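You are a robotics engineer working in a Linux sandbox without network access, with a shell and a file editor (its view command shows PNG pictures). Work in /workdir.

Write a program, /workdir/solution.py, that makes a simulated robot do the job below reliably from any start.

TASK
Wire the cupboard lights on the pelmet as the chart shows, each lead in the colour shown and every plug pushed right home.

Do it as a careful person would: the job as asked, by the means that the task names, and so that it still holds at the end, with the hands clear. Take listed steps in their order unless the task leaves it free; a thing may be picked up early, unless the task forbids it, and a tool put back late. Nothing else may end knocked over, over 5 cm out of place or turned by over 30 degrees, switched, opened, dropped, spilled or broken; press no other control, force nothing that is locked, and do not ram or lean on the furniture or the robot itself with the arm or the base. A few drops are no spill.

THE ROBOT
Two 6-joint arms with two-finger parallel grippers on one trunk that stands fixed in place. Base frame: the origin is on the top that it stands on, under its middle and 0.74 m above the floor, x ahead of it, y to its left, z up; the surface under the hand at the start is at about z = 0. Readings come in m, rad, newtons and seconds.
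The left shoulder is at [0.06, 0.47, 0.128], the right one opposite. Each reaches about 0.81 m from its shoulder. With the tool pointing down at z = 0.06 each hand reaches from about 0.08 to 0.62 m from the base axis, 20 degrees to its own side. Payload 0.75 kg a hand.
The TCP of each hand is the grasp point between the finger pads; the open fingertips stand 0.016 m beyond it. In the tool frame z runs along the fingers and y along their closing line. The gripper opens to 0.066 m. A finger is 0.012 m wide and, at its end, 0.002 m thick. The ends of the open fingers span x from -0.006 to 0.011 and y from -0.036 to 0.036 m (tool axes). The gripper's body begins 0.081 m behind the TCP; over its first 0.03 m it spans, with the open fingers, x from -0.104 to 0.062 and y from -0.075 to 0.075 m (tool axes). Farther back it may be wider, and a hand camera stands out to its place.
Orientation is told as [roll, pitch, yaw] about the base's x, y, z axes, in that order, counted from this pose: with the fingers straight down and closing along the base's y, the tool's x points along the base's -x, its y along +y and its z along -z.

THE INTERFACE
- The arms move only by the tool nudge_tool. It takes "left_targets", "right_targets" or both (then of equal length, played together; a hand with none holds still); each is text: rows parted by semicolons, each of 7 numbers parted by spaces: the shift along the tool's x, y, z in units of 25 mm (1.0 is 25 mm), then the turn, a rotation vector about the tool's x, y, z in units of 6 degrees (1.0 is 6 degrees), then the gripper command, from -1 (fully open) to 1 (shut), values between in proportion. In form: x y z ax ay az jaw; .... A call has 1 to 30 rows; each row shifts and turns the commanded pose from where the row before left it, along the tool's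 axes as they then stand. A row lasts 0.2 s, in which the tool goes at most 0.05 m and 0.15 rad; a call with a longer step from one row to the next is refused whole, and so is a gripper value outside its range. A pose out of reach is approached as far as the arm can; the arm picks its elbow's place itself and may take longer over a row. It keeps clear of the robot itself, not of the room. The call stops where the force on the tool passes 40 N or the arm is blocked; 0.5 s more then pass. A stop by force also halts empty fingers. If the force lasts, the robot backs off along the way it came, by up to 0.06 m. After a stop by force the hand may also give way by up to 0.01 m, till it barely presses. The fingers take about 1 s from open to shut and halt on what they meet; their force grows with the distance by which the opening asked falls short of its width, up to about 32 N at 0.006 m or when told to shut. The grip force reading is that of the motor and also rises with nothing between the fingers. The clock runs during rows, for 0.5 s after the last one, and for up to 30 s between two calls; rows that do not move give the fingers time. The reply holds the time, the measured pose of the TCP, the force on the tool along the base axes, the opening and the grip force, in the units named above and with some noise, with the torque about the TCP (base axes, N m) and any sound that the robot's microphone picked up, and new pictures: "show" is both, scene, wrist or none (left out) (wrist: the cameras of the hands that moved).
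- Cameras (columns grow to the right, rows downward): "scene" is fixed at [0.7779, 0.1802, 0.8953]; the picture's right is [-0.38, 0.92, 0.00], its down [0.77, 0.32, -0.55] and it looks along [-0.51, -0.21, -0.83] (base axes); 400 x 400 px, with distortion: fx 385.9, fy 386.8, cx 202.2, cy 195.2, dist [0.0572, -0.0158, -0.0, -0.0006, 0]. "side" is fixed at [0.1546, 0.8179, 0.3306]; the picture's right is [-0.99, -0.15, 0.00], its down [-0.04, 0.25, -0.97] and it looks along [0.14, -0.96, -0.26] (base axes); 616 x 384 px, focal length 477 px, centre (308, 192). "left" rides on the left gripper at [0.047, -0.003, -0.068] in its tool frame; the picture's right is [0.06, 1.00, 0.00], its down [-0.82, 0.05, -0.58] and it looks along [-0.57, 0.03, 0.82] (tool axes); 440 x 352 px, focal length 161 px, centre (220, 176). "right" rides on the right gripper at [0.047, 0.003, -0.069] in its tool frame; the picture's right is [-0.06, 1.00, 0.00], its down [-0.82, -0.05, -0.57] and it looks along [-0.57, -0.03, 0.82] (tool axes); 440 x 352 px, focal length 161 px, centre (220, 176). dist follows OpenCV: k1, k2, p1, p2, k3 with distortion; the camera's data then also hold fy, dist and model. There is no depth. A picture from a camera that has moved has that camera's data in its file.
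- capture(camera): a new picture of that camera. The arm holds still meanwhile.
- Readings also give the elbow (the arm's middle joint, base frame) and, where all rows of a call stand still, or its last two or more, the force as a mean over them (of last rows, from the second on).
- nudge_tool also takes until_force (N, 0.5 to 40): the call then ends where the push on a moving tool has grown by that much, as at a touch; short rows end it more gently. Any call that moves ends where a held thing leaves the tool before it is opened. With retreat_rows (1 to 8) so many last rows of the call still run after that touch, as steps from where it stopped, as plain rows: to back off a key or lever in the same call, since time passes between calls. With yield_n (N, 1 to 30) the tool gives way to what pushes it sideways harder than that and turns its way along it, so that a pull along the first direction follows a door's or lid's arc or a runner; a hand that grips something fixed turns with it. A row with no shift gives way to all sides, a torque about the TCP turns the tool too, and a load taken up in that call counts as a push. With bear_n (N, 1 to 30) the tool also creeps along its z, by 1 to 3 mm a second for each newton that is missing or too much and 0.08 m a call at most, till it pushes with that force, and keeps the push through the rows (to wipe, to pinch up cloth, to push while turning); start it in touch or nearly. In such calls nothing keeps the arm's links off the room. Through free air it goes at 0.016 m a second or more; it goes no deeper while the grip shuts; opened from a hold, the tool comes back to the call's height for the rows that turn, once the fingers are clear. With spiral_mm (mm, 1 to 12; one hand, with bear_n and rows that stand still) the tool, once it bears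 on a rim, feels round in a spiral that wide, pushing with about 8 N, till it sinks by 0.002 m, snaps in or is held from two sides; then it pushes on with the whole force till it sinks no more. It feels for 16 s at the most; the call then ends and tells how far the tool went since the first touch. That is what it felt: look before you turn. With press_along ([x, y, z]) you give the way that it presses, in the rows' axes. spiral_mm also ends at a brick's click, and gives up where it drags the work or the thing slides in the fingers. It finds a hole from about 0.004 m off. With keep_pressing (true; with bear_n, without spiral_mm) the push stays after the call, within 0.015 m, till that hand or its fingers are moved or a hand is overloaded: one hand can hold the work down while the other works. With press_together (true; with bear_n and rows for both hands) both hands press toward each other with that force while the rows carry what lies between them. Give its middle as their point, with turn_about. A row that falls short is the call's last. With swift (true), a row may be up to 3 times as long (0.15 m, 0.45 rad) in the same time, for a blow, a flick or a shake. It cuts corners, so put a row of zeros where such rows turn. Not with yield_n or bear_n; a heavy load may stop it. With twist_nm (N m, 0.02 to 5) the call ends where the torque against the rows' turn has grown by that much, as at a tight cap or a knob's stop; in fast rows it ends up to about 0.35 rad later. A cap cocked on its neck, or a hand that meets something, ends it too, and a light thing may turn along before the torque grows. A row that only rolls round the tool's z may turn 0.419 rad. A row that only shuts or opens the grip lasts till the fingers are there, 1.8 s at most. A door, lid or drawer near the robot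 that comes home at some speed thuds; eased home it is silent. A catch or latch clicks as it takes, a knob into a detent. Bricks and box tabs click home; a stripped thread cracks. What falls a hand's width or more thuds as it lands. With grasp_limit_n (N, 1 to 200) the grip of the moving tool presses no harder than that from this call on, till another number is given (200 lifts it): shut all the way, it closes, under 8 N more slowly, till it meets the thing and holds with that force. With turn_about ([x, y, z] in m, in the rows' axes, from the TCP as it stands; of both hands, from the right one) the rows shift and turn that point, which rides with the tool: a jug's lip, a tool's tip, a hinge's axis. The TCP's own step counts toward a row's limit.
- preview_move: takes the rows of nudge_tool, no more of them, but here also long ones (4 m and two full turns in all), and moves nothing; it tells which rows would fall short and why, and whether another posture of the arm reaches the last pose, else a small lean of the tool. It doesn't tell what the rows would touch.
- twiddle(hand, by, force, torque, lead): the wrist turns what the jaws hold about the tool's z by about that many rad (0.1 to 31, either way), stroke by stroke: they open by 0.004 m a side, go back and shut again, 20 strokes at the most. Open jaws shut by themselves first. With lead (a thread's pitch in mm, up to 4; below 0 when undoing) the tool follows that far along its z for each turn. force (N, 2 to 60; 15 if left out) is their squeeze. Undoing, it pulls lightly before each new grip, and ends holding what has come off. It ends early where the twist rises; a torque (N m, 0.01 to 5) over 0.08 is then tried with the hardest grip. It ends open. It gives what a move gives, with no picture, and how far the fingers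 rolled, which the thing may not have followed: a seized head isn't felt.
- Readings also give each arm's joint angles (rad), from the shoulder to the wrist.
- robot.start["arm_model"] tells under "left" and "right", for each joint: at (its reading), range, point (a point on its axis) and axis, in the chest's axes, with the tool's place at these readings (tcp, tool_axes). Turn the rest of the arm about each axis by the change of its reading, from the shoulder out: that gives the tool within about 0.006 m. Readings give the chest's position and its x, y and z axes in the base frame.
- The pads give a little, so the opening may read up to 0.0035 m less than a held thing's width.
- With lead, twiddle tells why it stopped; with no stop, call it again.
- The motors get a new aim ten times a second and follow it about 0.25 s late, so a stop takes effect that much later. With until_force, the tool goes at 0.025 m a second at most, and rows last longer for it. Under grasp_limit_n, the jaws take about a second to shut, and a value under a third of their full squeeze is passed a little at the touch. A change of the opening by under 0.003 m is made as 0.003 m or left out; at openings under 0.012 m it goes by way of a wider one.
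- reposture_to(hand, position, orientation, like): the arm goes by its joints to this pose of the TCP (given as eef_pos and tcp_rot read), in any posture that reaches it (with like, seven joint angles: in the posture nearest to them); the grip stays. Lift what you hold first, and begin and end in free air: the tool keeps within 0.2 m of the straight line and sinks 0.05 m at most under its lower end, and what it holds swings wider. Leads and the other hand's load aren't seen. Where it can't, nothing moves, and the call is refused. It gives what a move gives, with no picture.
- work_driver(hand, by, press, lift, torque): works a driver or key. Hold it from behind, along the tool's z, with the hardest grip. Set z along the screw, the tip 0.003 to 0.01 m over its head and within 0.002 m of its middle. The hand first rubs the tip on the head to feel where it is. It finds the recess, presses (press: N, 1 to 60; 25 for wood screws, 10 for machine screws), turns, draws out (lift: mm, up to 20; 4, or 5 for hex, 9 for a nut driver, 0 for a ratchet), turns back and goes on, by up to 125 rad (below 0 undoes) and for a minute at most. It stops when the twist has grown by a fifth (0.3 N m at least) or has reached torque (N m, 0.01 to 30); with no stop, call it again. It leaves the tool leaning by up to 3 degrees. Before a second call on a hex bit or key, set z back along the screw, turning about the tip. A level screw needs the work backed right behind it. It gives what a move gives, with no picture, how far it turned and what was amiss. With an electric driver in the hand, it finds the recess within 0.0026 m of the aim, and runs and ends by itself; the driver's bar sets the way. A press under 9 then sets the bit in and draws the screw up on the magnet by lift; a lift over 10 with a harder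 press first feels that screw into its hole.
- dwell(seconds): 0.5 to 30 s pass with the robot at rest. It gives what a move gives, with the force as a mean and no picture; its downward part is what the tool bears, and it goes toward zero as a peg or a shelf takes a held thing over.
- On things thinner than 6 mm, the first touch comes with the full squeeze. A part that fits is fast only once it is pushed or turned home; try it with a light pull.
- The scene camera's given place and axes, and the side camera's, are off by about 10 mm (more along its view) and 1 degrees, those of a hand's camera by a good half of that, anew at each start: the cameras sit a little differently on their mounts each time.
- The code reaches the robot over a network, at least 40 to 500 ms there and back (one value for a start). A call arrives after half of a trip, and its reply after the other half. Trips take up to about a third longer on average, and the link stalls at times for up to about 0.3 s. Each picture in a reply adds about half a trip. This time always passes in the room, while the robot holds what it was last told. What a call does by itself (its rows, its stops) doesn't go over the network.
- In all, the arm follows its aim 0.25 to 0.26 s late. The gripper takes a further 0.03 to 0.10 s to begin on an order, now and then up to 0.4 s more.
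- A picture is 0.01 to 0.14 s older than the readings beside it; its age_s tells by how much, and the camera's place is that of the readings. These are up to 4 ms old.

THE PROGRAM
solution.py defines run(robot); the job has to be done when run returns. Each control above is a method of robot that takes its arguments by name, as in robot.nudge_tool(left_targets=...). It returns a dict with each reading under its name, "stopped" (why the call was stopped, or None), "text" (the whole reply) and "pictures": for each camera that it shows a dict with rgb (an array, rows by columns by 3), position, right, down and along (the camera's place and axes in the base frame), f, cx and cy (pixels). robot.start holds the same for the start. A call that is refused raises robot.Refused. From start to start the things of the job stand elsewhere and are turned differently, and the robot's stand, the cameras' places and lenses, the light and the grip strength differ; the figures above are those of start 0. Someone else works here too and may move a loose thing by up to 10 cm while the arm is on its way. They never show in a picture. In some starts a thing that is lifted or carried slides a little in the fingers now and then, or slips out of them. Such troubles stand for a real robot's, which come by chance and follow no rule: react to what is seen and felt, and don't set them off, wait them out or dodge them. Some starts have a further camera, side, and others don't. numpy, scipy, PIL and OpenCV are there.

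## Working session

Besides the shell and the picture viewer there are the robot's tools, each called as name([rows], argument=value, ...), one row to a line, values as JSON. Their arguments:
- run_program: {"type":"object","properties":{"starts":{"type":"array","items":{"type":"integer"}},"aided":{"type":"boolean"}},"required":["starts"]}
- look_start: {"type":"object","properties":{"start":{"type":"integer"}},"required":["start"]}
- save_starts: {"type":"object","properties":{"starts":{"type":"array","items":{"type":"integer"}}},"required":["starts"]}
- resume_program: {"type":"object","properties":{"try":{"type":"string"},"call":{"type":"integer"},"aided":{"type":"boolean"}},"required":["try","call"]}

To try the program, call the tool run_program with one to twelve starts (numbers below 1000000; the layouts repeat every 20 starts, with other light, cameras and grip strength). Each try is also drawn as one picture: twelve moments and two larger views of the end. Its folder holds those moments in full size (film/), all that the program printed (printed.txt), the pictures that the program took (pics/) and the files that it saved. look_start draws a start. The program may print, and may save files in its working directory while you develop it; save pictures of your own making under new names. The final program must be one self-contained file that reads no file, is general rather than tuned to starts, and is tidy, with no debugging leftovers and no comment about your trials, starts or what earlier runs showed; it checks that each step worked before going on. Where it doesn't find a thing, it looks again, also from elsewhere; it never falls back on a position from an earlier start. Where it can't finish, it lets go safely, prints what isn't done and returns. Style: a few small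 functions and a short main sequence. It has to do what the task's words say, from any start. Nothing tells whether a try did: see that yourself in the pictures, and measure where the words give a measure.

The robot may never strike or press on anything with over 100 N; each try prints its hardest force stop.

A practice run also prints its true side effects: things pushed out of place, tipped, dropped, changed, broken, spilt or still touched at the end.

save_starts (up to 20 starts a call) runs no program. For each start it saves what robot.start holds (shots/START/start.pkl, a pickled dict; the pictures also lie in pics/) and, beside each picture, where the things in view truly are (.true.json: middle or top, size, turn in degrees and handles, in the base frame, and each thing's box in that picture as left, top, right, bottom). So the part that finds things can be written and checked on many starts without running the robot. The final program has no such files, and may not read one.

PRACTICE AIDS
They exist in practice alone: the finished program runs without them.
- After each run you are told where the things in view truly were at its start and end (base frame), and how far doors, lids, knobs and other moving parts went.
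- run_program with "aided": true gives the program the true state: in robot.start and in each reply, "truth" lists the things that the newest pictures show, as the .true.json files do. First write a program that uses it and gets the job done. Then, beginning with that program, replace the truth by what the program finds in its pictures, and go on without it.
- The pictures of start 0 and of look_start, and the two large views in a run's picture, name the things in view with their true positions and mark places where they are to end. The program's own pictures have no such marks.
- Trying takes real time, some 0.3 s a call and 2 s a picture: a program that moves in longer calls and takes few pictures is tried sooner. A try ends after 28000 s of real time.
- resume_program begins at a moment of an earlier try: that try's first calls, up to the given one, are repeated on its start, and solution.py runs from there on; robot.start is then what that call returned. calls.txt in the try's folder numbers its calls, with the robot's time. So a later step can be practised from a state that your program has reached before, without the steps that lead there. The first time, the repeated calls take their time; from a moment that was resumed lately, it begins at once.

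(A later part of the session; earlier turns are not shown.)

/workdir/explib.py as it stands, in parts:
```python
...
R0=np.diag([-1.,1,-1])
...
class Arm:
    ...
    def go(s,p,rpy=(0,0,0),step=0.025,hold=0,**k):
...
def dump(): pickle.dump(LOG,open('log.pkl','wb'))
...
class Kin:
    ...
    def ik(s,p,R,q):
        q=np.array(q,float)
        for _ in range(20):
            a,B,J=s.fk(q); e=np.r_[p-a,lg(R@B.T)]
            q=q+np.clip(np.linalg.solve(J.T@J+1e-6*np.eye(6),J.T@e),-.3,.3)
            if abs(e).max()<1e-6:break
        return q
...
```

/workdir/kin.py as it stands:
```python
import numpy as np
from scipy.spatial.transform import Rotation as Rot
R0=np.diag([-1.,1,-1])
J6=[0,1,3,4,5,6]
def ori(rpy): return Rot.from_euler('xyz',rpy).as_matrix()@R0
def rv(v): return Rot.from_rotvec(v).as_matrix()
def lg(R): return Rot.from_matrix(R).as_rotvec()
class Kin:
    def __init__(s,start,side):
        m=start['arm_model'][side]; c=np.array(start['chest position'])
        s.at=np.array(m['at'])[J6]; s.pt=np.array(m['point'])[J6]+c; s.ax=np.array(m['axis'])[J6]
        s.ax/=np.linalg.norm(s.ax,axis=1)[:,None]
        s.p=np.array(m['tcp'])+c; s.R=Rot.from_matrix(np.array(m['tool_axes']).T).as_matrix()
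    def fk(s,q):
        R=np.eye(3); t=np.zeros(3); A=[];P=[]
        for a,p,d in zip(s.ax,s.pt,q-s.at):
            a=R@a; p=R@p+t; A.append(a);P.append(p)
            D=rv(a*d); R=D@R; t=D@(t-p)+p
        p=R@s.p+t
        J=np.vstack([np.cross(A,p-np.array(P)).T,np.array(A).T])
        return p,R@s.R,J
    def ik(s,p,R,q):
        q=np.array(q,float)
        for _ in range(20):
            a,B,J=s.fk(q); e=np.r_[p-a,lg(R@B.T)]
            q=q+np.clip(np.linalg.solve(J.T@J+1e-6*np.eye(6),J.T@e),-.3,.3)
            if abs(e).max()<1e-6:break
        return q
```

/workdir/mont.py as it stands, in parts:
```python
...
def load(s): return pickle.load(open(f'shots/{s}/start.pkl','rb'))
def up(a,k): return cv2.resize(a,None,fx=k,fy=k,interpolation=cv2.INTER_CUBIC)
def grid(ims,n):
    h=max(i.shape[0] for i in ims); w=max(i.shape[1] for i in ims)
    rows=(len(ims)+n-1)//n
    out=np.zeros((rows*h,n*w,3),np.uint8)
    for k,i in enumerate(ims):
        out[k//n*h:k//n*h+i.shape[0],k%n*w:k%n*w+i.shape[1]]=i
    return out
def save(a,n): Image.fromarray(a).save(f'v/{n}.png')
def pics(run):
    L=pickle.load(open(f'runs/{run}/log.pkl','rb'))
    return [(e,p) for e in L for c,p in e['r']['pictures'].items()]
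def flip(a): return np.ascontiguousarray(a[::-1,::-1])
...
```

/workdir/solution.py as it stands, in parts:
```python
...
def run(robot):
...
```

```bash
cd /workdir && cat > ba.py <<'E'
from mont import *
from kin import *
from scipy.optimize import least_squares
import scipy.sparse as sp
def feats(p,mask):
    g=cv2.cvtColor(up(p['rgb'],2),cv2.COLOR_RGB2GRAY)
    k,d=cv2.SIFT_create(contrastThreshold=0.02,enable_precise_upscale=True).detectAndCompute(g,up(mask,2))
    return (np.array([x.pt for x in k])+0.5)/2,d
def tracks(P):
    mx=np.max([p['rgb'].max(2) for p in P],0); sd=np.std([cv2.blur(p['rgb'],(3,3)).mean(2) for p in P],0)
    mask=cv2.erode(((mx>120)).astype(np.uint8)*255,np.ones((7,7)))
    F=[feats(p,mask) for p in P]
    par={}
    def find(a):
        while par.setdefault(a,a)!=a: a=par[a]
        return a
    bf=cv2.BFMatcher()
    for i in range(len(P)):
        for j in range(i):
            m=[a for a,b in bf.knnMatch(F[i][1],F[j][1],k=2) if a.distance<0.7*b.distance]
            m=[a for a in m if np.linalg.norm(F[i][0][a.queryIdx]-F[j][0][a.trainIdx])>2]
            if len(m)<12: continue
            A=np.array([F[i][0][a.queryIdx] for a in m]);B=np.array([F[j][0][a.trainIdx] for a in m])
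            K=np.array([[P[0]['f'],0,220],[0,P[0]['f'],176],[0,0,1]])
            E,inl=cv2.findEssentialMat(A,B,K,cv2.RANSAC,0.999,0.7)
            if inl.sum()<12: continue
            for a,o in zip(m,inl.ravel()):
                if o: par[find((i,a.queryIdx))]=find((j,a.trainIdx))
    T={}
    for a in list(par): T.setdefault(find(a),[]).append(a)
    T=[t for t in T.values() if len(t)>=3 and len({i for i,_ in t})==len(t)]
    return [[(i,*F[i][0][k]) for i,k in t] for t in T]
def solve(run,side,model):
    EP=[(e,p) for e,p in pics(run) if e['side']==side]; P=[p for e,p in EP]
    key=(run,side)
    if key not in CACHE: CACHE[key]=tracks(P)
    T=CACHE[key]
    K=Kin(load(int(run.split('start')[1])),side)
    H=[(np.array(e['r'][side+'_eef_pos']),ori(e['r'][side+'_tcp_rot']),K.fk(np.array(e['r'][side+'_joint angles'])[J6])[2]) for e,p in EP]
    C=[(np.array(p['position']),np.array([p['right'],p['down'],p['along']]).T) for p in P]
    vi=np.array([o[0] for t in T for o in t]); uv=np.array([o[1:] for t in T for o in t]); ti=np.array([k for k,t in enumerate(T) for o in t])
    n=len(P)
    sig=np.r_[[0.01]*3,[0.07]*3,[0.03 if 'q' in model else 1e-6]*6,[0.03 if 'f' in model else 1e-6]*2,np.tile([0.003]*3+[0.02]*3,n)*(1 if 'v' in model else 1e-4)]
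    def cams(x):
        x=x*sig; Ps=[];Rs=[]
        for i,((p,R,J),(c,Rc)) in enumerate(zip(H,C)):
            d=J@x[6:12]+x[14+6*i:20+6*i]; D=rv(d[3:]+R@x[3:6])
            Ps.append(p+d[:3]+R@x[:3]+D@(c-p)); Rs.append(D@Rc)
        return np.array(Ps),np.array(Rs),x
    def res(x):
        Ps,Rs,y=cams(x)
        m=(uv-[220,176])/(P[0]['f']*(1+y[12])); m=m*(1+y[13]*(m**2).sum(1,keepdims=True))
        d=np.einsum('nij,nj->ni',Rs[vi],np.c_[m,np.ones(len(m))]); d/=np.linalg.norm(d,axis=1)[:,None]
        M=np.eye(3)-d[:,:,None]*d[:,None,:]
        A=np.zeros((len(T),3,3));b=np.zeros((len(T),3)); np.add.at(A,ti,M); np.add.at(b,ti,np.einsum('nij,nj->ni',M,Ps[vi]))
        X=np.linalg.solve(A+1e-9*np.eye(3),b[:,:,None])[:,:,0]
        v=X[ti]-Ps[vi]; v/=np.linalg.norm(v,axis=1)[:,None]
        return np.r_[(np.cross(v,d)*161).ravel()/0.3,x]
    x=np.zeros(len(sig))
    for fs in (10,2): x=least_squares(res,x,loss='cauchy',f_scale=fs,max_nfev=25).x
    r=np.linalg.norm(res(x)[:-len(x)].reshape(-1,3),axis=1)*0.3
    y=x*sig
    print(run,side,model,len(T),'med %.2f'%np.median(r),'t',(y[:3]*1e3).round(1),'r',np.degrees(y[3:6]).round(1),'q',np.degrees(y[6:12]).round(1),'f',y[12:14].round(4))
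    if 'v' in model: print('   per view sd',(y[14:].reshape(-1,6).std(0)*[1e3,1e3,1e3,57,57,57]).round(2))
    return y
CACHE={}
if __name__=='__main__':
    np.set_printoptions(suppress=True,linewidth=200)
    for s in (0,5,7):
        for side in ('left','right'):
            for model in ('','q','qf','qfv'): solve(f'003_start{s}',side,model)
E
time python ba.py
```

```text
003_start0 left  178 med 0.92 t [27.9 71.8 69.4] r [1.8 3.7 3. ] q [ 0. -0. -0.  0.  0.  0.] f [ 0. -0.]
003_start0 left q 178 med 0.13 t [4.1 8.  6.4] r [-0.1  0.9  1.4] q [ 0.9 -0.   0.4  2.3  0.2 -1. ] f [ 0. -0.]
003_start0 left qf 178 med 0.21 t [ 5005.4     1.9 -2401.2] r [  3.8 -29.6 -26.7] q [  1.6   4.5  -4.9   0.6   0.7 -45.4] f [20.8793 -2.6342]
003_start0 left qfv 178 med 0.14 t [-217.3   -1.1   14.7] r [-19.8 -22.3  12.6] q [-13.1  -6.8  -8.2   1.5 -12.8  -0.9] f [ 5.2251 -1.2305]
   per view sd [44.63 19.59 17.54  4.15 10.02  1.94]
003_start0 right  251 med 1.26 t [  22.4 -121.4   62.7] r [-0.6  2.9  2.6] q [ 0.  0. -0.  0.  0.  0.] f [ 0. -0.]
003_start0 right q 251 med 0.12 t [-0.7 10.  -8.8] r [-0.1 -0.1  5.8] q [-0.7  0.5 -0.5  2.5  2.7 -0. ] f [ 0. -0.]
003_start0 right qf 251 med 0.10 t [11286.4    -2.4 -4492.1] r [  2.4 -32.9   5.6] q [  1.    8.7  -8.9   0.2   0.2 -26.7] f [43.6847 -8.5218]
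003_start0 right qfv 251 med 0.14 t [-84.   1.   4.] r [ 26.2 -18.7  -7.3] q [ -5.1   1.7 -30.7   0.1  -7.1  -0.5] f [ 6.674  -2.6065]
   per view sd [39.39 40.15 15.33  5.43  8.59  1.9 ]
003_start5 left  177 med 0.41 t [2.2 8.  0.1] r [ 1.8  0.6 -0.8] q [ 0. -0.  0.  0.  0.  0.] f [-0. -0.]
003_start5 left q 177 med 0.15 t [-0.5 -1.7  0.5] r [ 0.6 -0.1 -1.3] q [ 4.  -0.1 -0.4  0.7 -0.1 -0.5] f [0. 0.]
003_start5 left qf 177 med 0.28 t [ 7498.5     1.  -1980.7] r [  0.3 -37.9   8. ] q [ 2.1  1.2  0.3  1.2 -0.7  0.8] f [31.7413 -3.001 ]
003_start5 left qfv 177 med 0.06 t [-148.4   -0.3  227.3] r [  0.2 -49.9   1.3] q [-0.3 -1.   1.4  1.2 -3.3 -0.2] f [18.8569 -2.5076]
   per view sd [115.    59.91  12.82   1.19  11.8    1.88]
003_start5 right  181 med 1.64 t [16.3  8.6 21.9] r [-3.1  2.8  2.6] q [ 0. -0.  0.  0.  0. -0.] f [ 0. -0.]
003_start5 right q 181 med 0.16 t [-6.5  8.3  1. ] r [0.1 0.1 2.5] q [-1.9  0.8 -0.1  2.4 -0.9  0.8] f [ 0. -0.]
003_start5 right qf 181 med 0.31 t [6832.1   -2.4 -753.8] r [-28.3 -40.8  -2. ] q [  4.3 -30.1  32.9   1.3  -2.1 -14.8] f [36.9618 -2.8981]
003_start5 right qfv 181 med 0.11 t [-228.2   -0.1  239.3] r [ -2.2 -32.1  -5.6] q [-1.1 -0.5 -0.8  1.6  0.1 -0.7] f [35.2228 -3.0677]
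   per view sd [132.04  13.37  10.7    0.76  12.86   3.47]
003_start7 left  529 med 0.71 t [-15.5 165.7 -59.1] r [ 1.8 -2.1 -1.4] q [ 0. -0. -0. -0. -0.  0.] f [ 0. -0.]
003_start7 left q 529 med 0.29 t [  2.  141.5  -5.2] r [ 1.4 -0.3  3.1] q [ 1.9 -0.1 -0.7 -1.3 -0.7  4.8] f [ 0. -0.]
003_start7 left qf 529 med 0.08 t [ 19164.2  12249.8 -30401.3] r [ 6.  -0.9 29.5] q [  0.5  27.  -26.9   0.1   0.3  -2.8] f [144.1708  -6.4087]
003_start7 left qfv 529 med 0.11 t [-294.1   -0.4  -69.7] r [-20.3 -43.7  11.9] q [ -1.2  -1.2   1.5  20.2 -19.4  -0.7] f [ 9.8455 -3.6189]
   per view sd [27.92 31.09 19.96  3.13  9.98 11.87]
003_start7 right  203 med 0.67 t [ -0.3   5.3 -10.8] r [ 3.  -0.9  2.9] q [ 0.  0.  0. -0.  0. -0.] f [ 0. -0.]
003_start7 right q 203 med 0.26 t [11.1 -6.7 -5.4] r [-0.  -1.5  0.5] q [10.1 -2.3  1.4 -1.   1.   1.7] f [0. 0.]
003_start7 right qf 203 med 0.12 t [16350.4    -0.1 -5684.3] r [ -1.6 -30.9 -16.2] q [ 2.1 -6.3  5.4 -0.3  0.9  5.4] f [56.3644  0.8111]
003_start7 right qfv 203 med 0.12 t [-175.4   -0.   181.5] r [  9.4 -31.8  -3.2] q [ -0.3   0.  -12.2   2.   -1.8  -0.5] f [ 6.7018 -2.2597]
   per view sd [42.94 40.98 13.66  4.71 10.29  2.39]
real	1m17.571s
user	2m16.820s
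sys	0m1.194s
```

```bash
cd /workdir && python -c "
from mont import *
ims=[]
for s in range(0,20,2):
    S=load(s)
    for c in ('left','right'):
        ims.append(up(flip(S['pictures'][c]['rgb'])[130:240,120:320],2))
save(grid(ims,4),'a')
import json,glob
for s in range(20):
    T=json.load(open(f'shots/{s}/pics/000_scene.true.json'))
    T=T['things'] if isinstance(T,dict) else T
    S=load(s); p=S['pictures']['left']
    print(s,len(T),sorted({t['centre'][2] for t in T if 'plug' in t['name']}),p['f'],p['rgb'].shape,S['chest position'],p.get('dist'),S['pictures']['right']['f'],S['pictures']['right'].get('dist'))
"
```

```text
0 16 [0.007] 160.7 (352, 440, 3) [-0.0, -0.0002, 0.1281] None 160.7 None
1 16 [0.007] 160.7 (352, 440, 3) [0.0001, -0.0001, 0.1279] None 160.7 None
2 16 [0.007] 160.7 (352, 440, 3) [0.0, 0.0001, 0.128] None 160.7 None
3 16 [0.007] 160.7 (352, 440, 3) [0.0, -0.0001, 0.1281] None 160.7 None
4 16 [0.007] 160.7 (352, 440, 3) [-0.0001, -0.0002, 0.1279] None 160.7 None
5 16 [0.007] 160.7 (352, 440, 3) [-0.0001, -0.0001, 0.128] None 160.7 None
6 16 [0.007] 160.7 (352, 440, 3) [0.0, 0.0, 0.1281] None 160.7 None
7 16 [0.007] 160.7 (352, 440, 3) [0.0, -0.0001, 0.1281] None 160.7 None
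8 16 [0.007] 160.7 (352, 440, 3) [0.0001, -0.0001, 0.1281] None 160.7 None
9 16 [0.007] 160.7 (352, 440, 3) [-0.0001, 0.0001, 0.1279] None 160.7 None
10 16 [0.007] 160.7 (352, 440, 3) [-0.0001, 0.0001, 0.1279] None 160.7 None
11 16 [0.007] 160.7 (352, 440, 3) [-0.0001, 0.0001, 0.128] None 160.7 None
12 16 [0.007] 160.7 (352, 440, 3) [0.0002, -0.0001, 0.1279] None 160.7 None
13 16 [0.007] 160.7 (352, 440, 3) [-0.0, 0.0, 0.128] None 160.7 None
14 16 [0.007] 160.7 (352, 440, 3) [0.0, 0.0001, 0.128] None 160.7 None
15 16 [0.007] 160.7 (352, 440, 3) [0.0002, 0.0, 0.1279] None 160.7 None
16 16 [0.007] 160.7 (352, 440, 3) [0.0002, -0.0, 0.128] None 160.7 None
17 16 [0.007] 160.7 (352, 440, 3) [-0.0001, 0.0002, 0.1278] None 160.7 None
18 16 [0.007] 160.7 (352, 440, 3) [0.0003, -0.0002, 0.128] None 160.7 None
19 16 [0.007] 160.7 (352, 440, 3) [-0.0, -0.0001, 0.128] None 160.7 None
```

View /workdir/v/a.png

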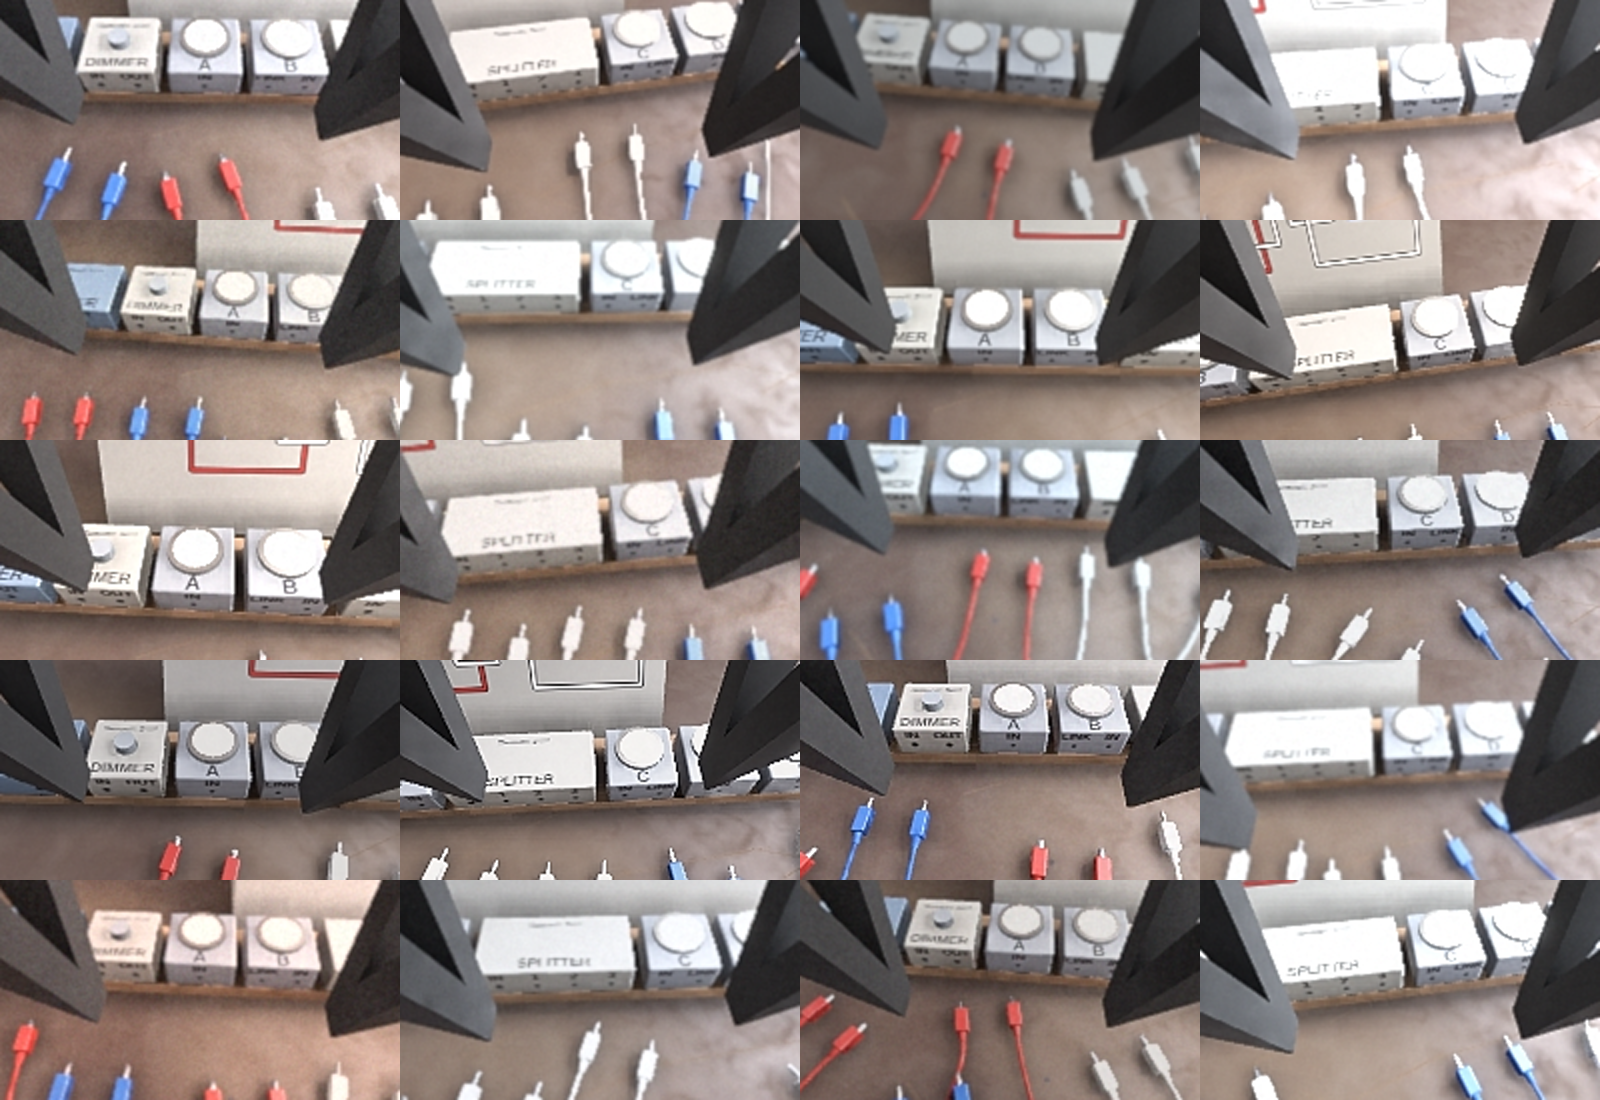

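```bash
cd /workdir && cat > t.py <<'E'
from mont import *
from kin import *
np.set_printoptions(suppress=True,precision=3,linewidth=200)
S=load(0); print(S['arm_model']['left'])
K=Kin(S,'left')
def hand_rot(yaw,pitch,roll): return rv([0,0,yaw])@rv([roll,0,0])@rv([0,-pitch,0])@R0
V=[((0.33,0.16,0.12),(0,45,0)),((0.35,0.30,0.115),(-30,40,0)),((0.35,0.2,0.115),(0,20,-20)),((0.33,0.1,0.115),(30,25,0)),((0.33,0.16,0.115),(-40,20,0)),((0.36,0.06,0.115),(0,20,-25)),((0.28,0.09,0.2),(0,0,0)),((0.28,0.27,0.2),(0,0,0))]
q=K.at
for p,a in V:
    R=hand_rot(*np.radians(a)); q=K.ik(np.array(p),R,q); pp,RR,J=K.fk(q); print(p,a,q,np.abs(pp-p).max().round(4))
E
python t.py; cat explib.py > solution.py; cat >> solution.py <<'E'
def run(robot):
    V=[((0.33,0.16,0.12),(0,45,0)),((0.35,0.30,0.115),(-30,40,0)),((0.35,0.2,0.115),(0,20,-20)),((0.33,0.1,0.115),(30,25,0)),((0.33,0.16,0.115),(-40,20,0)),((0.36,0.06,0.115),(0,20,-25)),((0.28,0.09,0.2),(0,0,0)),((0.28,0.27,0.2),(0,0,0))]
    A={s:Arm(robot,s) for s in ('left','right')}
    A['right'].go([0.25,-0.33,0.22])
    for side,m in (('left',1),('right',-1)):
        a=A[side]
        for p,o in V:
            a.go(np.array(p)*[1,m,1],hand_rot(*np.radians(o)*[m,1,m]),show='wrist',hold=2)
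        a.go([0.25,0.33*m,0.22])
    dump()
E
```

```text
{'at': [0.92834, 0.40579, 0.0, 0.97861, 0.00052, 1.77448, 0.92276], 'range': [[-3.05433, 3.05433], [-1.81514, 1.22173], [0.0, 0.0], [0.03491, 3.10669], [-3.05433, 3.05433], [-1.8326, 2.19911], [-3.05433, 3.05433]], 'point': [[0.06, 0.47, -0.048], [0.06, 0.47, 0.0], [0.06, 0.47, 0.0], [0.1637, 0.3314, 0.2522], [0.2815, 0.174, 0.2893], [0.3403, 0.0954, 0.3078], [0.3392, 0.0968, 0.2031]], 'axis': [[0.0, 0.0, -1.0], [0.8007, 0.5991, 0.0], [0.0, 0.0, 0.0], [0.8007, 0.5991, 0.0], [-0.5887, 0.7868, -0.1854], [0.8007, 0.5991, -0.0005], [0.0107, -0.0135, 0.9999]], 'slides': [False, False, False, False, False, False, False], 'tcp': [0.3383, 0.098, 0.1081], 'tool_axes': [[-0.9999, 0.0048, 0.01], [0.005, 0.9999, 0.0134], [-0.0099, 0.0134, -0.9999]]}
(0.33, 0.16, 0.12) (0, 45, 0) [ 1.177  0.078  2.061 -0.966  0.916  1.762] 0.0
(0.35, 0.3, 0.115) (-30, 40, 0) [ 0.533 -0.341  2.485 -0.021  0.3    0.027] 0.0
(0.35, 0.2, 0.115) (0, 20, -20) [ 0.748 -0.074  2.132  0.007  0.596  0.804] 0.0
(0.33, 0.1, 0.115) (30, 25, 0) [ 1.125  0.391  1.473 -0.447  1.338  1.766] 0.0
(0.33, 0.16, 0.115) (-40, 20, 0) [ 0.885  0.036  1.958 -0.088  0.807  0.235] 0.0
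(0.36, 0.06, 0.115) (0, 20, -25) [ 0.959  0.239  1.745 -0.09   0.61   1.095] 0.0
(0.28, 0.09, 0.2) (0, 0, 0) [1.046 0.276 1.298 0.001 1.568 1.045] 0.0
(0.28, 0.27, 0.2) (0, 0, 0) [ 0.737 -0.198  1.884  0.001  1.457  0.736] 0.0
```

run_program(starts=[0,2,4,6,8,10,12,14,16,18])

```text
start 0: the program ran to its end; ended at 54 s after 19 calls; force stops 0; side effects: none; picture: runs/012_start0/film.png
truly, at the start (base frame, m): red lead middle [0.195, 0.293, 0.003]; red plug middle [0.311, 0.334, 0.007], turned -80.0 degrees; red plug middle [0.309, 0.275, 0.007], turned -82.0 degrees; blue lead middle [0.262, 0.228, 0.003]; blue plug middle [0.384, 0.231, 0.007], turned -101.0 degrees; blue plug middle [0.371, 0.177, 0.007], turned -101.0 degrees; red lead middle [0.264, 0.062, 0.003]; red plug middle [0.365, 0.125, 0.007], turned -71.0 degrees; red plug middle [0.383, 0.072, 0.007], turned -71.0 degrees; white lead middle [0.234, -0.048, 0.003]; white plug middle [0.349, -0.009, 0.007], turned -85.0 degrees; white plug middle [0.354, -0.065, 0.007], turned -85.0 degrees; white lead middle [0.277, -0.177, 0.004]; white plug middle [0.394, -0.156, 0.007], turned -92.0 degrees; white plug middle [0.394, -0.211, 0.007], turned -98.0 degrees; blue lead middle [0.243, -0.233, 0.003]
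truly, at the end (base frame, m): red lead middle [0.195, 0.293, 0.003]; red plug middle [0.311, 0.334, 0.007], turned -80.0 degrees; red plug middle [0.309, 0.275, 0.007], turned -82.0 degrees; blue lead middle [0.262, 0.228, 0.003]; blue plug middle [0.384, 0.231, 0.007], turned -101.0 degrees; blue plug middle [0.371, 0.177, 0.007], turned -101.0 degrees; red lead middle [0.264, 0.062, 0.003]; red plug middle [0.365, 0.125, 0.007], turned -71.0 degrees; red plug middle [0.383, 0.072, 0.007], turned -71.0 degrees; white lead middle [0.234, -0.048, 0.003]; white plug middle [0.349, -0.009, 0.007], turned -85.0 degrees; white plug middle [0.354, -0.065, 0.007], turned -85.0 degrees; white lead middle [0.277, -0.177, 0.004]; white plug middle [0.394, -0.156, 0.007], turned -92.0 degrees; white plug middle [0.394, -0.211, 0.007], turned -98.0 degrees; blue lead middle [0.243, -0.233, 0.003]

start 2: the program ran to its end; ended at 45 s after 19 calls; force stops 0; side effects: none; picture: runs/012_start2/film.png
truly, at the start (base frame, m): red lead middle [0.277, 0.446, 0.003]; red plug middle [0.396, 0.444, 0.007], turned -105.0 degrees; red plug middle [0.382, 0.39, 0.007], turned -105.0 degrees; blue lead middle [0.178, 0.233, 0.003]; blue plug middle [0.299, 0.225, 0.007], turned -108.0 degrees; blue plug middle [0.282, 0.171, 0.007], turned -108.0 degrees; red lead middle [0.284, 0.197, 0.004]; red plug middle [0.401, 0.201, 0.007], turned -100.0 degrees; red plug middle [0.391, 0.145, 0.007], turned -100.0 degrees; white lead middle [0.259, 0.011, 0.003]; white plug middle [0.365, 0.07, 0.007], turned -74.0 degrees; white plug middle [0.38, 0.016, 0.007], turned -74.0 degrees; white lead middle [0.299, -0.101, 0.003]; white plug middle [0.411,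 -0.056, 0.007], turned -84.0 degrees; white plug middle [0.417, -0.112, 0.007], turned -84.0 degrees; blue lead middle [0.203, -0.129, 0.003]
truly, at the end (base frame, m): red lead middle [0.277, 0.446, 0.003]; red plug middle [0.396, 0.444, 0.007], turned -105.0 degrees; red plug middle [0.382, 0.39, 0.007], turned -105.0 degrees; blue lead middle [0.178, 0.233, 0.003]; blue plug middle [0.299, 0.225, 0.007], turned -108.0 degrees; blue plug middle [0.282, 0.171, 0.007], turned -108.0 degrees; red lead middle [0.284, 0.197, 0.004]; red plug middle [0.401, 0.201, 0.007], turned -100.0 degrees; red plug middle [0.391, 0.145, 0.007], turned -100.0 degrees; white lead middle [0.259, 0.011, 0.003]; white plug middle [0.365, 0.07, 0.007], turned -74.0 degrees; white plug middle [0.38, 0.016, 0.007], turned -74.0 degrees; white lead middle [0.299, -0.101, 0.003]; white plug middle [0.411, -0.056, 0.007], turned -84.0 degrees; white plug middle [0.417, -0.112, 0.007], turned -84.0 degrees; blue lead middle [0.203, -0.129, 0.003]

start 4: the program ran to its end; ended at 47 s after 19 calls; force stops 0; side effects: none; picture: runs/012_start4/film.png
truly, at the start (base frame, m): red lead middle [0.255, 0.301, 0.003]; red plug middle [0.366, 0.347, 0.007], turned -74.0 degrees; red plug middle [0.371, 0.292, 0.007], turned -82.0 degrees; blue lead middle [0.254, 0.204, 0.003]; blue plug middle [0.37, 0.233, 0.007], turned -88.0 degrees; blue plug middle [0.374, 0.177, 0.007], turned -95.0 degrees; red lead middle [0.227, 0.103, 0.003]; red plug middle [0.338, 0.144, 0.007], turned -83.0 degrees; red plug middle [0.345, 0.089, 0.007], turned -83.0 degrees; white lead middle [0.272, -0.009, 0.003]; white plug middle [0.385, 0.035, 0.007], turned -82.0 degrees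; white plug middle [0.393, -0.02, 0.007], turned -82.0 degrees; white lead middle [0.215, -0.101, 0.003]; white plug middle [0.334, -0.081, 0.007], turned -94.0 degrees; white plug middle [0.33, -0.137, 0.007], turned -94.0 degrees; blue lead middle [0.227, -0.23, 0.003]
truly, at the end (base frame, m): red lead middle [0.255, 0.301, 0.003]; red plug middle [0.366, 0.347, 0.007], turned -74.0 degrees; red plug middle [0.371, 0.292, 0.007], turned -82.0 degrees; blue lead middle [0.254, 0.204, 0.003]; blue plug middle [0.37, 0.233, 0.007], turned -88.0 degrees; blue plug middle [0.374, 0.177, 0.007], turned -95.0 degrees; red lead middle [0.227, 0.103, 0.003]; red plug middle [0.338, 0.144, 0.007], turned -83.0 degrees; red plug middle [0.345, 0.089, 0.007], turned -83.0 degrees; white lead middle [0.272, -0.009, 0.003]; white plug middle [0.385, 0.035, 0.007], turned -82.0 degrees; white plug middle [0.393, -0.02, 0.007], turned -82.0 degrees; white lead middle [0.215, -0.101, 0.003]; white plug middle [0.334, -0.081, 0.007], turned -94.0 degrees; white plug middle [0.33, -0.137, 0.007], turned -94.0 degrees; blue lead middle [0.227, -0.23, 0.003]

start 6: the program ran to its end; ended at 44 s after 19 calls; force stops 0; side effects: none; picture: runs/012_start6/film.png
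truly, at the start (base frame, m): red lead middle [0.156, 0.3, 0.003]; red plug middle [0.267, 0.344, 0.007], turned -82.0 degrees; red plug middle [0.274, 0.288, 0.007], turned -82.0 degrees; blue lead middle [0.234, 0.234, 0.003]; blue plug middle [0.346, 0.282, 0.007], turned -80.0 degrees; blue plug middle [0.356, 0.226, 0.007], turned -80.0 degrees; red lead middle [0.19, 0.097, 0.003]; red plug middle [0.299, 0.145, 0.007], turned -80.0 degrees; red plug middle [0.309, 0.09, 0.007], turned -80.0 degrees; white lead middle [0.215, -0.024, 0.003]; white plug middle [0.321, 0.034, 0.007], turned -74.0 degrees; white plug middle [0.336, -0.02, 0.007], turned -74.0 degrees; white lead middle [0.216, -0.125, 0.003]; white plug middle [0.331, -0.087, 0.007], turned -85.0 degrees; white plug middle [0.336, -0.143, 0.007], turned -85.0 degrees; blue lead middle [0.209, -0.259, 0.003]
truly, at the end (base frame, m): red lead middle [0.156, 0.3, 0.003]; red plug middle [0.267, 0.344, 0.007], turned -82.0 degrees; red plug middle [0.274, 0.288, 0.007], turned -82.0 degrees; blue lead middle [0.234, 0.234, 0.003]; blue plug middle [0.346, 0.282, 0.007], turned -80.0 degrees; blue plug middle [0.356, 0.226, 0.007], turned -80.0 degrees; red lead middle [0.19, 0.097, 0.003]; red plug middle [0.299, 0.145, 0.007], turned -80.0 degrees; red plug middle [0.309, 0.09, 0.007], turned -80.0 degrees; white lead middle [0.215, -0.024, 0.003]; white plug middle [0.321, 0.034, 0.007], turned -74.0 degrees; white plug middle [0.336, -0.02, 0.007], turned -74.0 degrees; white lead middle [0.216, -0.125, 0.003]; white plug middle [0.331, -0.087, 0.007], turned -85.0 degrees; white plug middle [0.336, -0.143, 0.007], turned -85.0 degrees; blue lead middle [0.209, -0.259, 0.003]

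start 8: the program ran to its end; ended at 46 s after 19 calls; force stops 0; side effects: none; picture: runs/012_start8/film.png
truly, at the start (base frame, m): red lead middle [0.193, 0.296, 0.003]; red plug middle [0.311, 0.313, 0.007], turned -96.0 degrees; red plug middle [0.306, 0.257, 0.007], turned -96.0 degrees; blue lead middle [0.162, 0.095, 0.003]; blue plug middle [0.278, 0.121, 0.007], turned -90.0 degrees; blue plug middle [0.282, 0.063, 0.007], turned -90.0 degrees; red lead middle [0.238, 0.043, 0.003]; red plug middle [0.343, 0.087, 0.007], turned -88.0 degrees; red plug middle [0.362, 0.032, 0.007], turned -81.0 degrees; white lead middle [0.233, -0.058, 0.003]; white plug middle [0.359, -0.048, 0.007], turned -93.0 degrees; white plug middle [0.339, -0.101, 0.007], turned -97.0 degrees; white lead middle [0.237, -0.145, 0.003]; white plug middle [0.353, -0.151, 0.007], turned -107.0 degrees; white plug middle [0.346, -0.207, 0.007], turned -110.0 degrees; blue lead middle [0.205, -0.267, 0.003]
truly, at the end (base frame, m): red lead middle [0.193, 0.296, 0.003]; red plug middle [0.311, 0.313, 0.007], turned -96.0 degrees; red plug middle [0.306, 0.257, 0.007], turned -96.0 degrees; blue lead middle [0.162, 0.095, 0.003]; blue plug middle [0.278, 0.121, 0.007], turned -90.0 degrees; blue plug middle [0.282, 0.063, 0.007], turned -90.0 degrees; red lead middle [0.238, 0.043, 0.003]; red plug middle [0.343, 0.087, 0.007], turned -88.0 degrees; red plug middle [0.362, 0.032, 0.007], turned -81.0 degrees; white lead middle [0.233, -0.058, 0.003]; white plug middle [0.359, -0.048, 0.007], turned -93.0 degrees; white plug middle [0.339, -0.101, 0.007], turned -97.0 degrees; white lead middle [0.237, -0.145, 0.003]; white plug middle [0.353, -0.151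, 0.007], turned -107.0 degrees; white plug middle [0.346, -0.207, 0.007], turned -110.0 degrees; blue lead middle [0.205, -0.267, 0.003]

start 10: the program ran to its end; ended at 46 s after 19 calls; force stops 0; side effects: none; picture: runs/012_start10/film.png
truly, at the start (base frame, m): red lead middle [0.28, 0.411, 0.003]; red plug middle [0.399, 0.408, 0.007], turned -105.0 degrees; red plug middle [0.384, 0.354, 0.007], turned -105.0 degrees; blue lead middle [0.234, 0.249, 0.003]; blue plug middle [0.338, 0.311, 0.007], turned -73.0 degrees; blue plug middle [0.355, 0.258, 0.007], turned -73.0 degrees; red lead middle [0.289, 0.168, 0.003]; red plug middle [0.408, 0.178, 0.007], turned -99.0 degrees; red plug middle [0.4, 0.123, 0.007], turned -99.0 degrees; white lead middle [0.292, 0.057, 0.004]; white plug middle [0.413, 0.067, 0.007], turned -98.0 degrees; white plug middle [0.405, 0.012, 0.007], turned -98.0 degrees; white lead middle [0.278, -0.011, 0.003]; white plug middle [0.389, -0.06, 0.007], turned -127.0 degrees; white plug middle [0.356, -0.105, 0.007], turned -127.0 degrees; blue lead middle [0.296, -0.246, 0.003]
truly, at the end (base frame, m): red lead middle [0.28, 0.411, 0.003]; red plug middle [0.399, 0.408, 0.007], turned -105.0 degrees; red plug middle [0.384, 0.354, 0.007], turned -105.0 degrees; blue lead middle [0.234, 0.249, 0.003]; blue plug middle [0.338, 0.311, 0.007], turned -73.0 degrees; blue plug middle [0.355, 0.258, 0.007], turned -73.0 degrees; red lead middle [0.289, 0.168, 0.003]; red plug middle [0.408, 0.178, 0.007], turned -99.0 degrees; red plug middle [0.4, 0.123, 0.007], turned -99.0 degrees; white lead middle [0.292, 0.057, 0.004]; white plug middle [0.413, 0.067, 0.007], turned -98.0 degrees;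 white plug middle [0.405, 0.012, 0.007], turned -98.0 degrees; white lead middle [0.278, -0.011, 0.003]; white plug middle [0.389, -0.06, 0.007], turned -127.0 degrees; white plug middle [0.356, -0.105, 0.007], turned -127.0 degrees; blue lead middle [0.296, -0.246, 0.003]

start 12: the program ran to its end; ended at 48 s after 19 calls; force stops 0; side effects: none; picture: runs/012_start12/film.png
truly, at the start (base frame, m): red lead middle [0.11, 0.301, 0.004]; red plug middle [0.197, 0.369, 0.007], turned -76.0 degrees; red plug middle [0.241, 0.308, 0.007], turned -72.0 degrees; blue lead middle [0.162, 0.251, 0.003]; blue plug middle [0.29, 0.241, 0.007], turned -110.0 degrees; blue plug middle [0.254, 0.175, 0.007], turned -107.0 degrees; red lead middle [0.24, 0.184, 0.003]; red plug middle [0.358, 0.184, 0.007], turned -106.0 degrees; red plug middle [0.346, 0.129, 0.007], turned -104.0 degrees; white lead middle [0.232, 0.038, 0.003]; white plug middle [0.353, 0.031, 0.007], turned -106.0 degrees; white plug middle [0.338, -0.022, 0.007], turned -106.0 degrees; white lead middle [0.214, -0.103, 0.003]; white plug middle [0.333, -0.081, 0.007], turned -93.0 degrees; white plug middle [0.331, -0.137, 0.007], turned -93.0 degrees; blue lead middle [0.213, -0.229, 0.003]
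truly, at the end (base frame, m): red lead middle [0.11, 0.301, 0.004]; red plug middle [0.197, 0.369, 0.007], turned -76.0 degrees; red plug middle [0.241, 0.308, 0.007], turned -72.0 degrees; blue lead middle [0.162, 0.251, 0.003]; blue plug middle [0.29, 0.241, 0.007], turned -110.0 degrees; blue plug middle [0.254, 0.175, 0.007], turned -107.0 degrees; red lead middle [0.24, 0.184, 0.003]; red plug middle [0.358, 0.184, 0.007], turned -106.0 degrees; red plug middle [0.346, 0.129, 0.007], turned -104.0 degrees; white lead middle [0.232, 0.038, 0.003]; white plug middle [0.353, 0.031, 0.007], turned -106.0 degrees; white plug middle [0.338, -0.022, 0.007], turned -106.0 degrees; white lead middle [0.214, -0.103, 0.003]; white plug middle [0.333, -0.081, 0.007], turned -93.0 degrees; white plug middle [0.331, -0.137, 0.007], turned -93.0 degrees; blue lead middle [0.213, -0.229, 0.003]

start 14: the program ran to its end; ended at 49 s after 19 calls; force stops 0; side effects: none; picture: runs/012_start14/film.png
truly, at the start (base frame, m): red lead middle [0.256, 0.421, 0.003]; red plug middle [0.371, 0.389, 0.007], turned -119.0 degrees; red plug middle [0.344, 0.34, 0.007], turned -119.0 degrees; blue lead middle [0.274, 0.272, 0.003]; blue plug middle [0.393, 0.292, 0.007], turned -94.0 degrees; blue plug middle [0.39, 0.236, 0.007], turned -94.0 degrees; red lead middle [0.233, 0.112, 0.003]; red plug middle [0.352, 0.123, 0.007], turned -98.0 degrees; red plug middle [0.344, 0.068, 0.007], turned -98.0 degrees; white lead middle [0.261, -0.024, 0.003]; white plug middle [0.38, -0.001, 0.007], turned -92.0 degrees; white plug middle [0.378, -0.057, 0.007], turned -92.0 degrees; white lead middle [0.245, -0.138, 0.003]; white plug middle [0.357,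 -0.092, 0.007], turned -81.0 degrees; white plug middle [0.366, -0.148, 0.007], turned -81.0 degrees; blue lead middle [0.3, -0.301, 0.003]
truly, at the end (base frame, m): red lead middle [0.256, 0.421, 0.003]; red plug middle [0.371, 0.389, 0.007], turned -119.0 degrees; red plug middle [0.344, 0.34, 0.007], turned -119.0 degrees; blue lead middle [0.274, 0.272, 0.003]; blue plug middle [0.393, 0.292, 0.007], turned -94.0 degrees; blue plug middle [0.39, 0.236, 0.007], turned -94.0 degrees; red lead middle [0.233, 0.112, 0.003]; red plug middle [0.352, 0.123, 0.007], turned -98.0 degrees; red plug middle [0.344, 0.068, 0.007], turned -98.0 degrees; white lead middle [0.261, -0.024, 0.003]; white plug middle [0.38, -0.001, 0.007], turned -92.0 degrees; white plug middle [0.378, -0.057, 0.007], turned -92.0 degrees; white lead middle [0.245, -0.138, 0.003]; white plug middle [0.357, -0.092, 0.007], turned -81.0 degrees; white plug middle [0.366, -0.148, 0.007], turned -81.0 degrees; blue lead middle [0.3, -0.301, 0.003]

start 16: the program ran to its end; ended at 44 s after 19 calls; force stops 0; side effects: none; picture: runs/012_start16/film.png
truly, at the start (base frame, m): red lead middle [0.28, 0.334, 0.003]; red plug middle [0.393, 0.371, 0.007], turned -85.0 degrees; red plug middle [0.398, 0.316, 0.007], turned -85.0 degrees; blue lead middle [0.236, 0.237, 0.003]; blue plug middle [0.355, 0.265, 0.007], turned -90.0 degrees; blue plug middle [0.355, 0.209, 0.007], turned -90.0 degrees; red lead middle [0.234, 0.088, 0.003]; red plug middle [0.347, 0.127, 0.007], turned -84.0 degrees; red plug middle [0.351, 0.072, 0.007], turned -87.0 degrees; white lead middle [0.248, 0.019, 0.004]; white plug middle [0.368, 0.017, 0.007], turned -103.0 degrees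; white plug middle [0.356, -0.037, 0.007], turned -106.0 degrees; white lead middle [0.292, -0.073, 0.003]; white plug middle [0.412, -0.089, 0.007], turned -111.0 degrees; white plug middle [0.392, -0.142, 0.007], turned -111.0 degrees; blue lead middle [0.167, -0.175, 0.003]
truly, at the end (base frame, m): red lead middle [0.28, 0.334, 0.003]; red plug middle [0.393, 0.371, 0.007], turned -85.0 degrees; red plug middle [0.398, 0.316, 0.007], turned -85.0 degrees; blue lead middle [0.236, 0.237, 0.003]; blue plug middle [0.355, 0.265, 0.007], turned -90.0 degrees; blue plug middle [0.355, 0.209, 0.007], turned -90.0 degrees; red lead middle [0.234, 0.088, 0.003]; red plug middle [0.347, 0.127, 0.007], turned -84.0 degrees; red plug middle [0.351, 0.072, 0.007], turned -87.0 degrees; white lead middle [0.248, 0.019, 0.004]; white plug middle [0.368, 0.017, 0.007], turned -103.0 degrees; white plug middle [0.356, -0.037, 0.007], turned -106.0 degrees; white lead middle [0.292, -0.073, 0.003]; white plug middle [0.412, -0.089, 0.007], turned -111.0 degrees; white plug middle [0.392, -0.142, 0.007], turned -111.0 degrees; blue lead middle [0.167, -0.175, 0.003]

start 18: the program ran to its end; ended at 45 s after 19 calls; force stops 0; side effects: none; picture: runs/012_start18/film.png
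truly, at the start (base frame, m): red lead middle [0.295, 0.402, 0.003]; red plug middle [0.407, 0.362, 0.007], turned -123.0 degrees; red plug middle [0.377, 0.315, 0.007], turned -123.0 degrees; blue lead middle [0.21, 0.178, 0.003]; blue plug middle [0.313, 0.242, 0.007], turned -71.0 degrees; blue plug middle [0.331, 0.189, 0.007], turned -71.0 degrees; red lead middle [0.3, 0.161, 0.003]; red plug middle [0.407, 0.201, 0.007], turned -79.0 degrees; red plug middle [0.418, 0.146, 0.007], turned -79.0 degrees; white lead middle [0.264, -0.01, 0.003]; white plug middle [0.363, 0.058, 0.007], turned -68.0 degrees; white plug middle [0.384, 0.006, 0.007], turned -68.0 degrees; white lead middle [0.21, -0.06, 0.003]; white plug middle [0.331, -0.068, 0.007], turned -106.0 degrees; white plug middle [0.315, -0.122, 0.007], turned -107.0 degrees; blue lead middle [0.258, -0.232, 0.003]
truly, at the end (base frame, m): red lead middle [0.295, 0.402, 0.003]; red plug middle [0.407, 0.362, 0.007], turned -123.0 degrees; red plug middle [0.377, 0.315, 0.007], turned -123.0 degrees; blue lead middle [0.21, 0.178, 0.003]; blue plug middle [0.313, 0.242, 0.007], turned -71.0 degrees; blue plug middle [0.331, 0.189, 0.007], turned -71.0 degrees; red lead middle [0.3, 0.161, 0.003]; red plug middle [0.407, 0.201, 0.007], turned -79.0 degrees; red plug middle [0.418, 0.146, 0.007], turned -79.0 degrees; white lead middle [0.264, -0.01, 0.003]; white plug middle [0.363, 0.058, 0.007], turned -68.0 degrees; white plug middle [0.384, 0.006, 0.007], turned -68.0 degrees; white lead middle [0.21, -0.06, 0.003]; white plug middle [0.331, -0.068, 0.007], turned -106.0 degrees; white plug middle [0.315, -0.122, 0.007], turned -107.0 degrees; blue lead middle [0.258, -0.232, 0.003]
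```

```bash
cd /workdir && python -c "
from mont import *
P=pics('012_start2')
save(grid([flip(p['rgb']) for e,p in P],4),'a')
"
```

```text
(no output)
```

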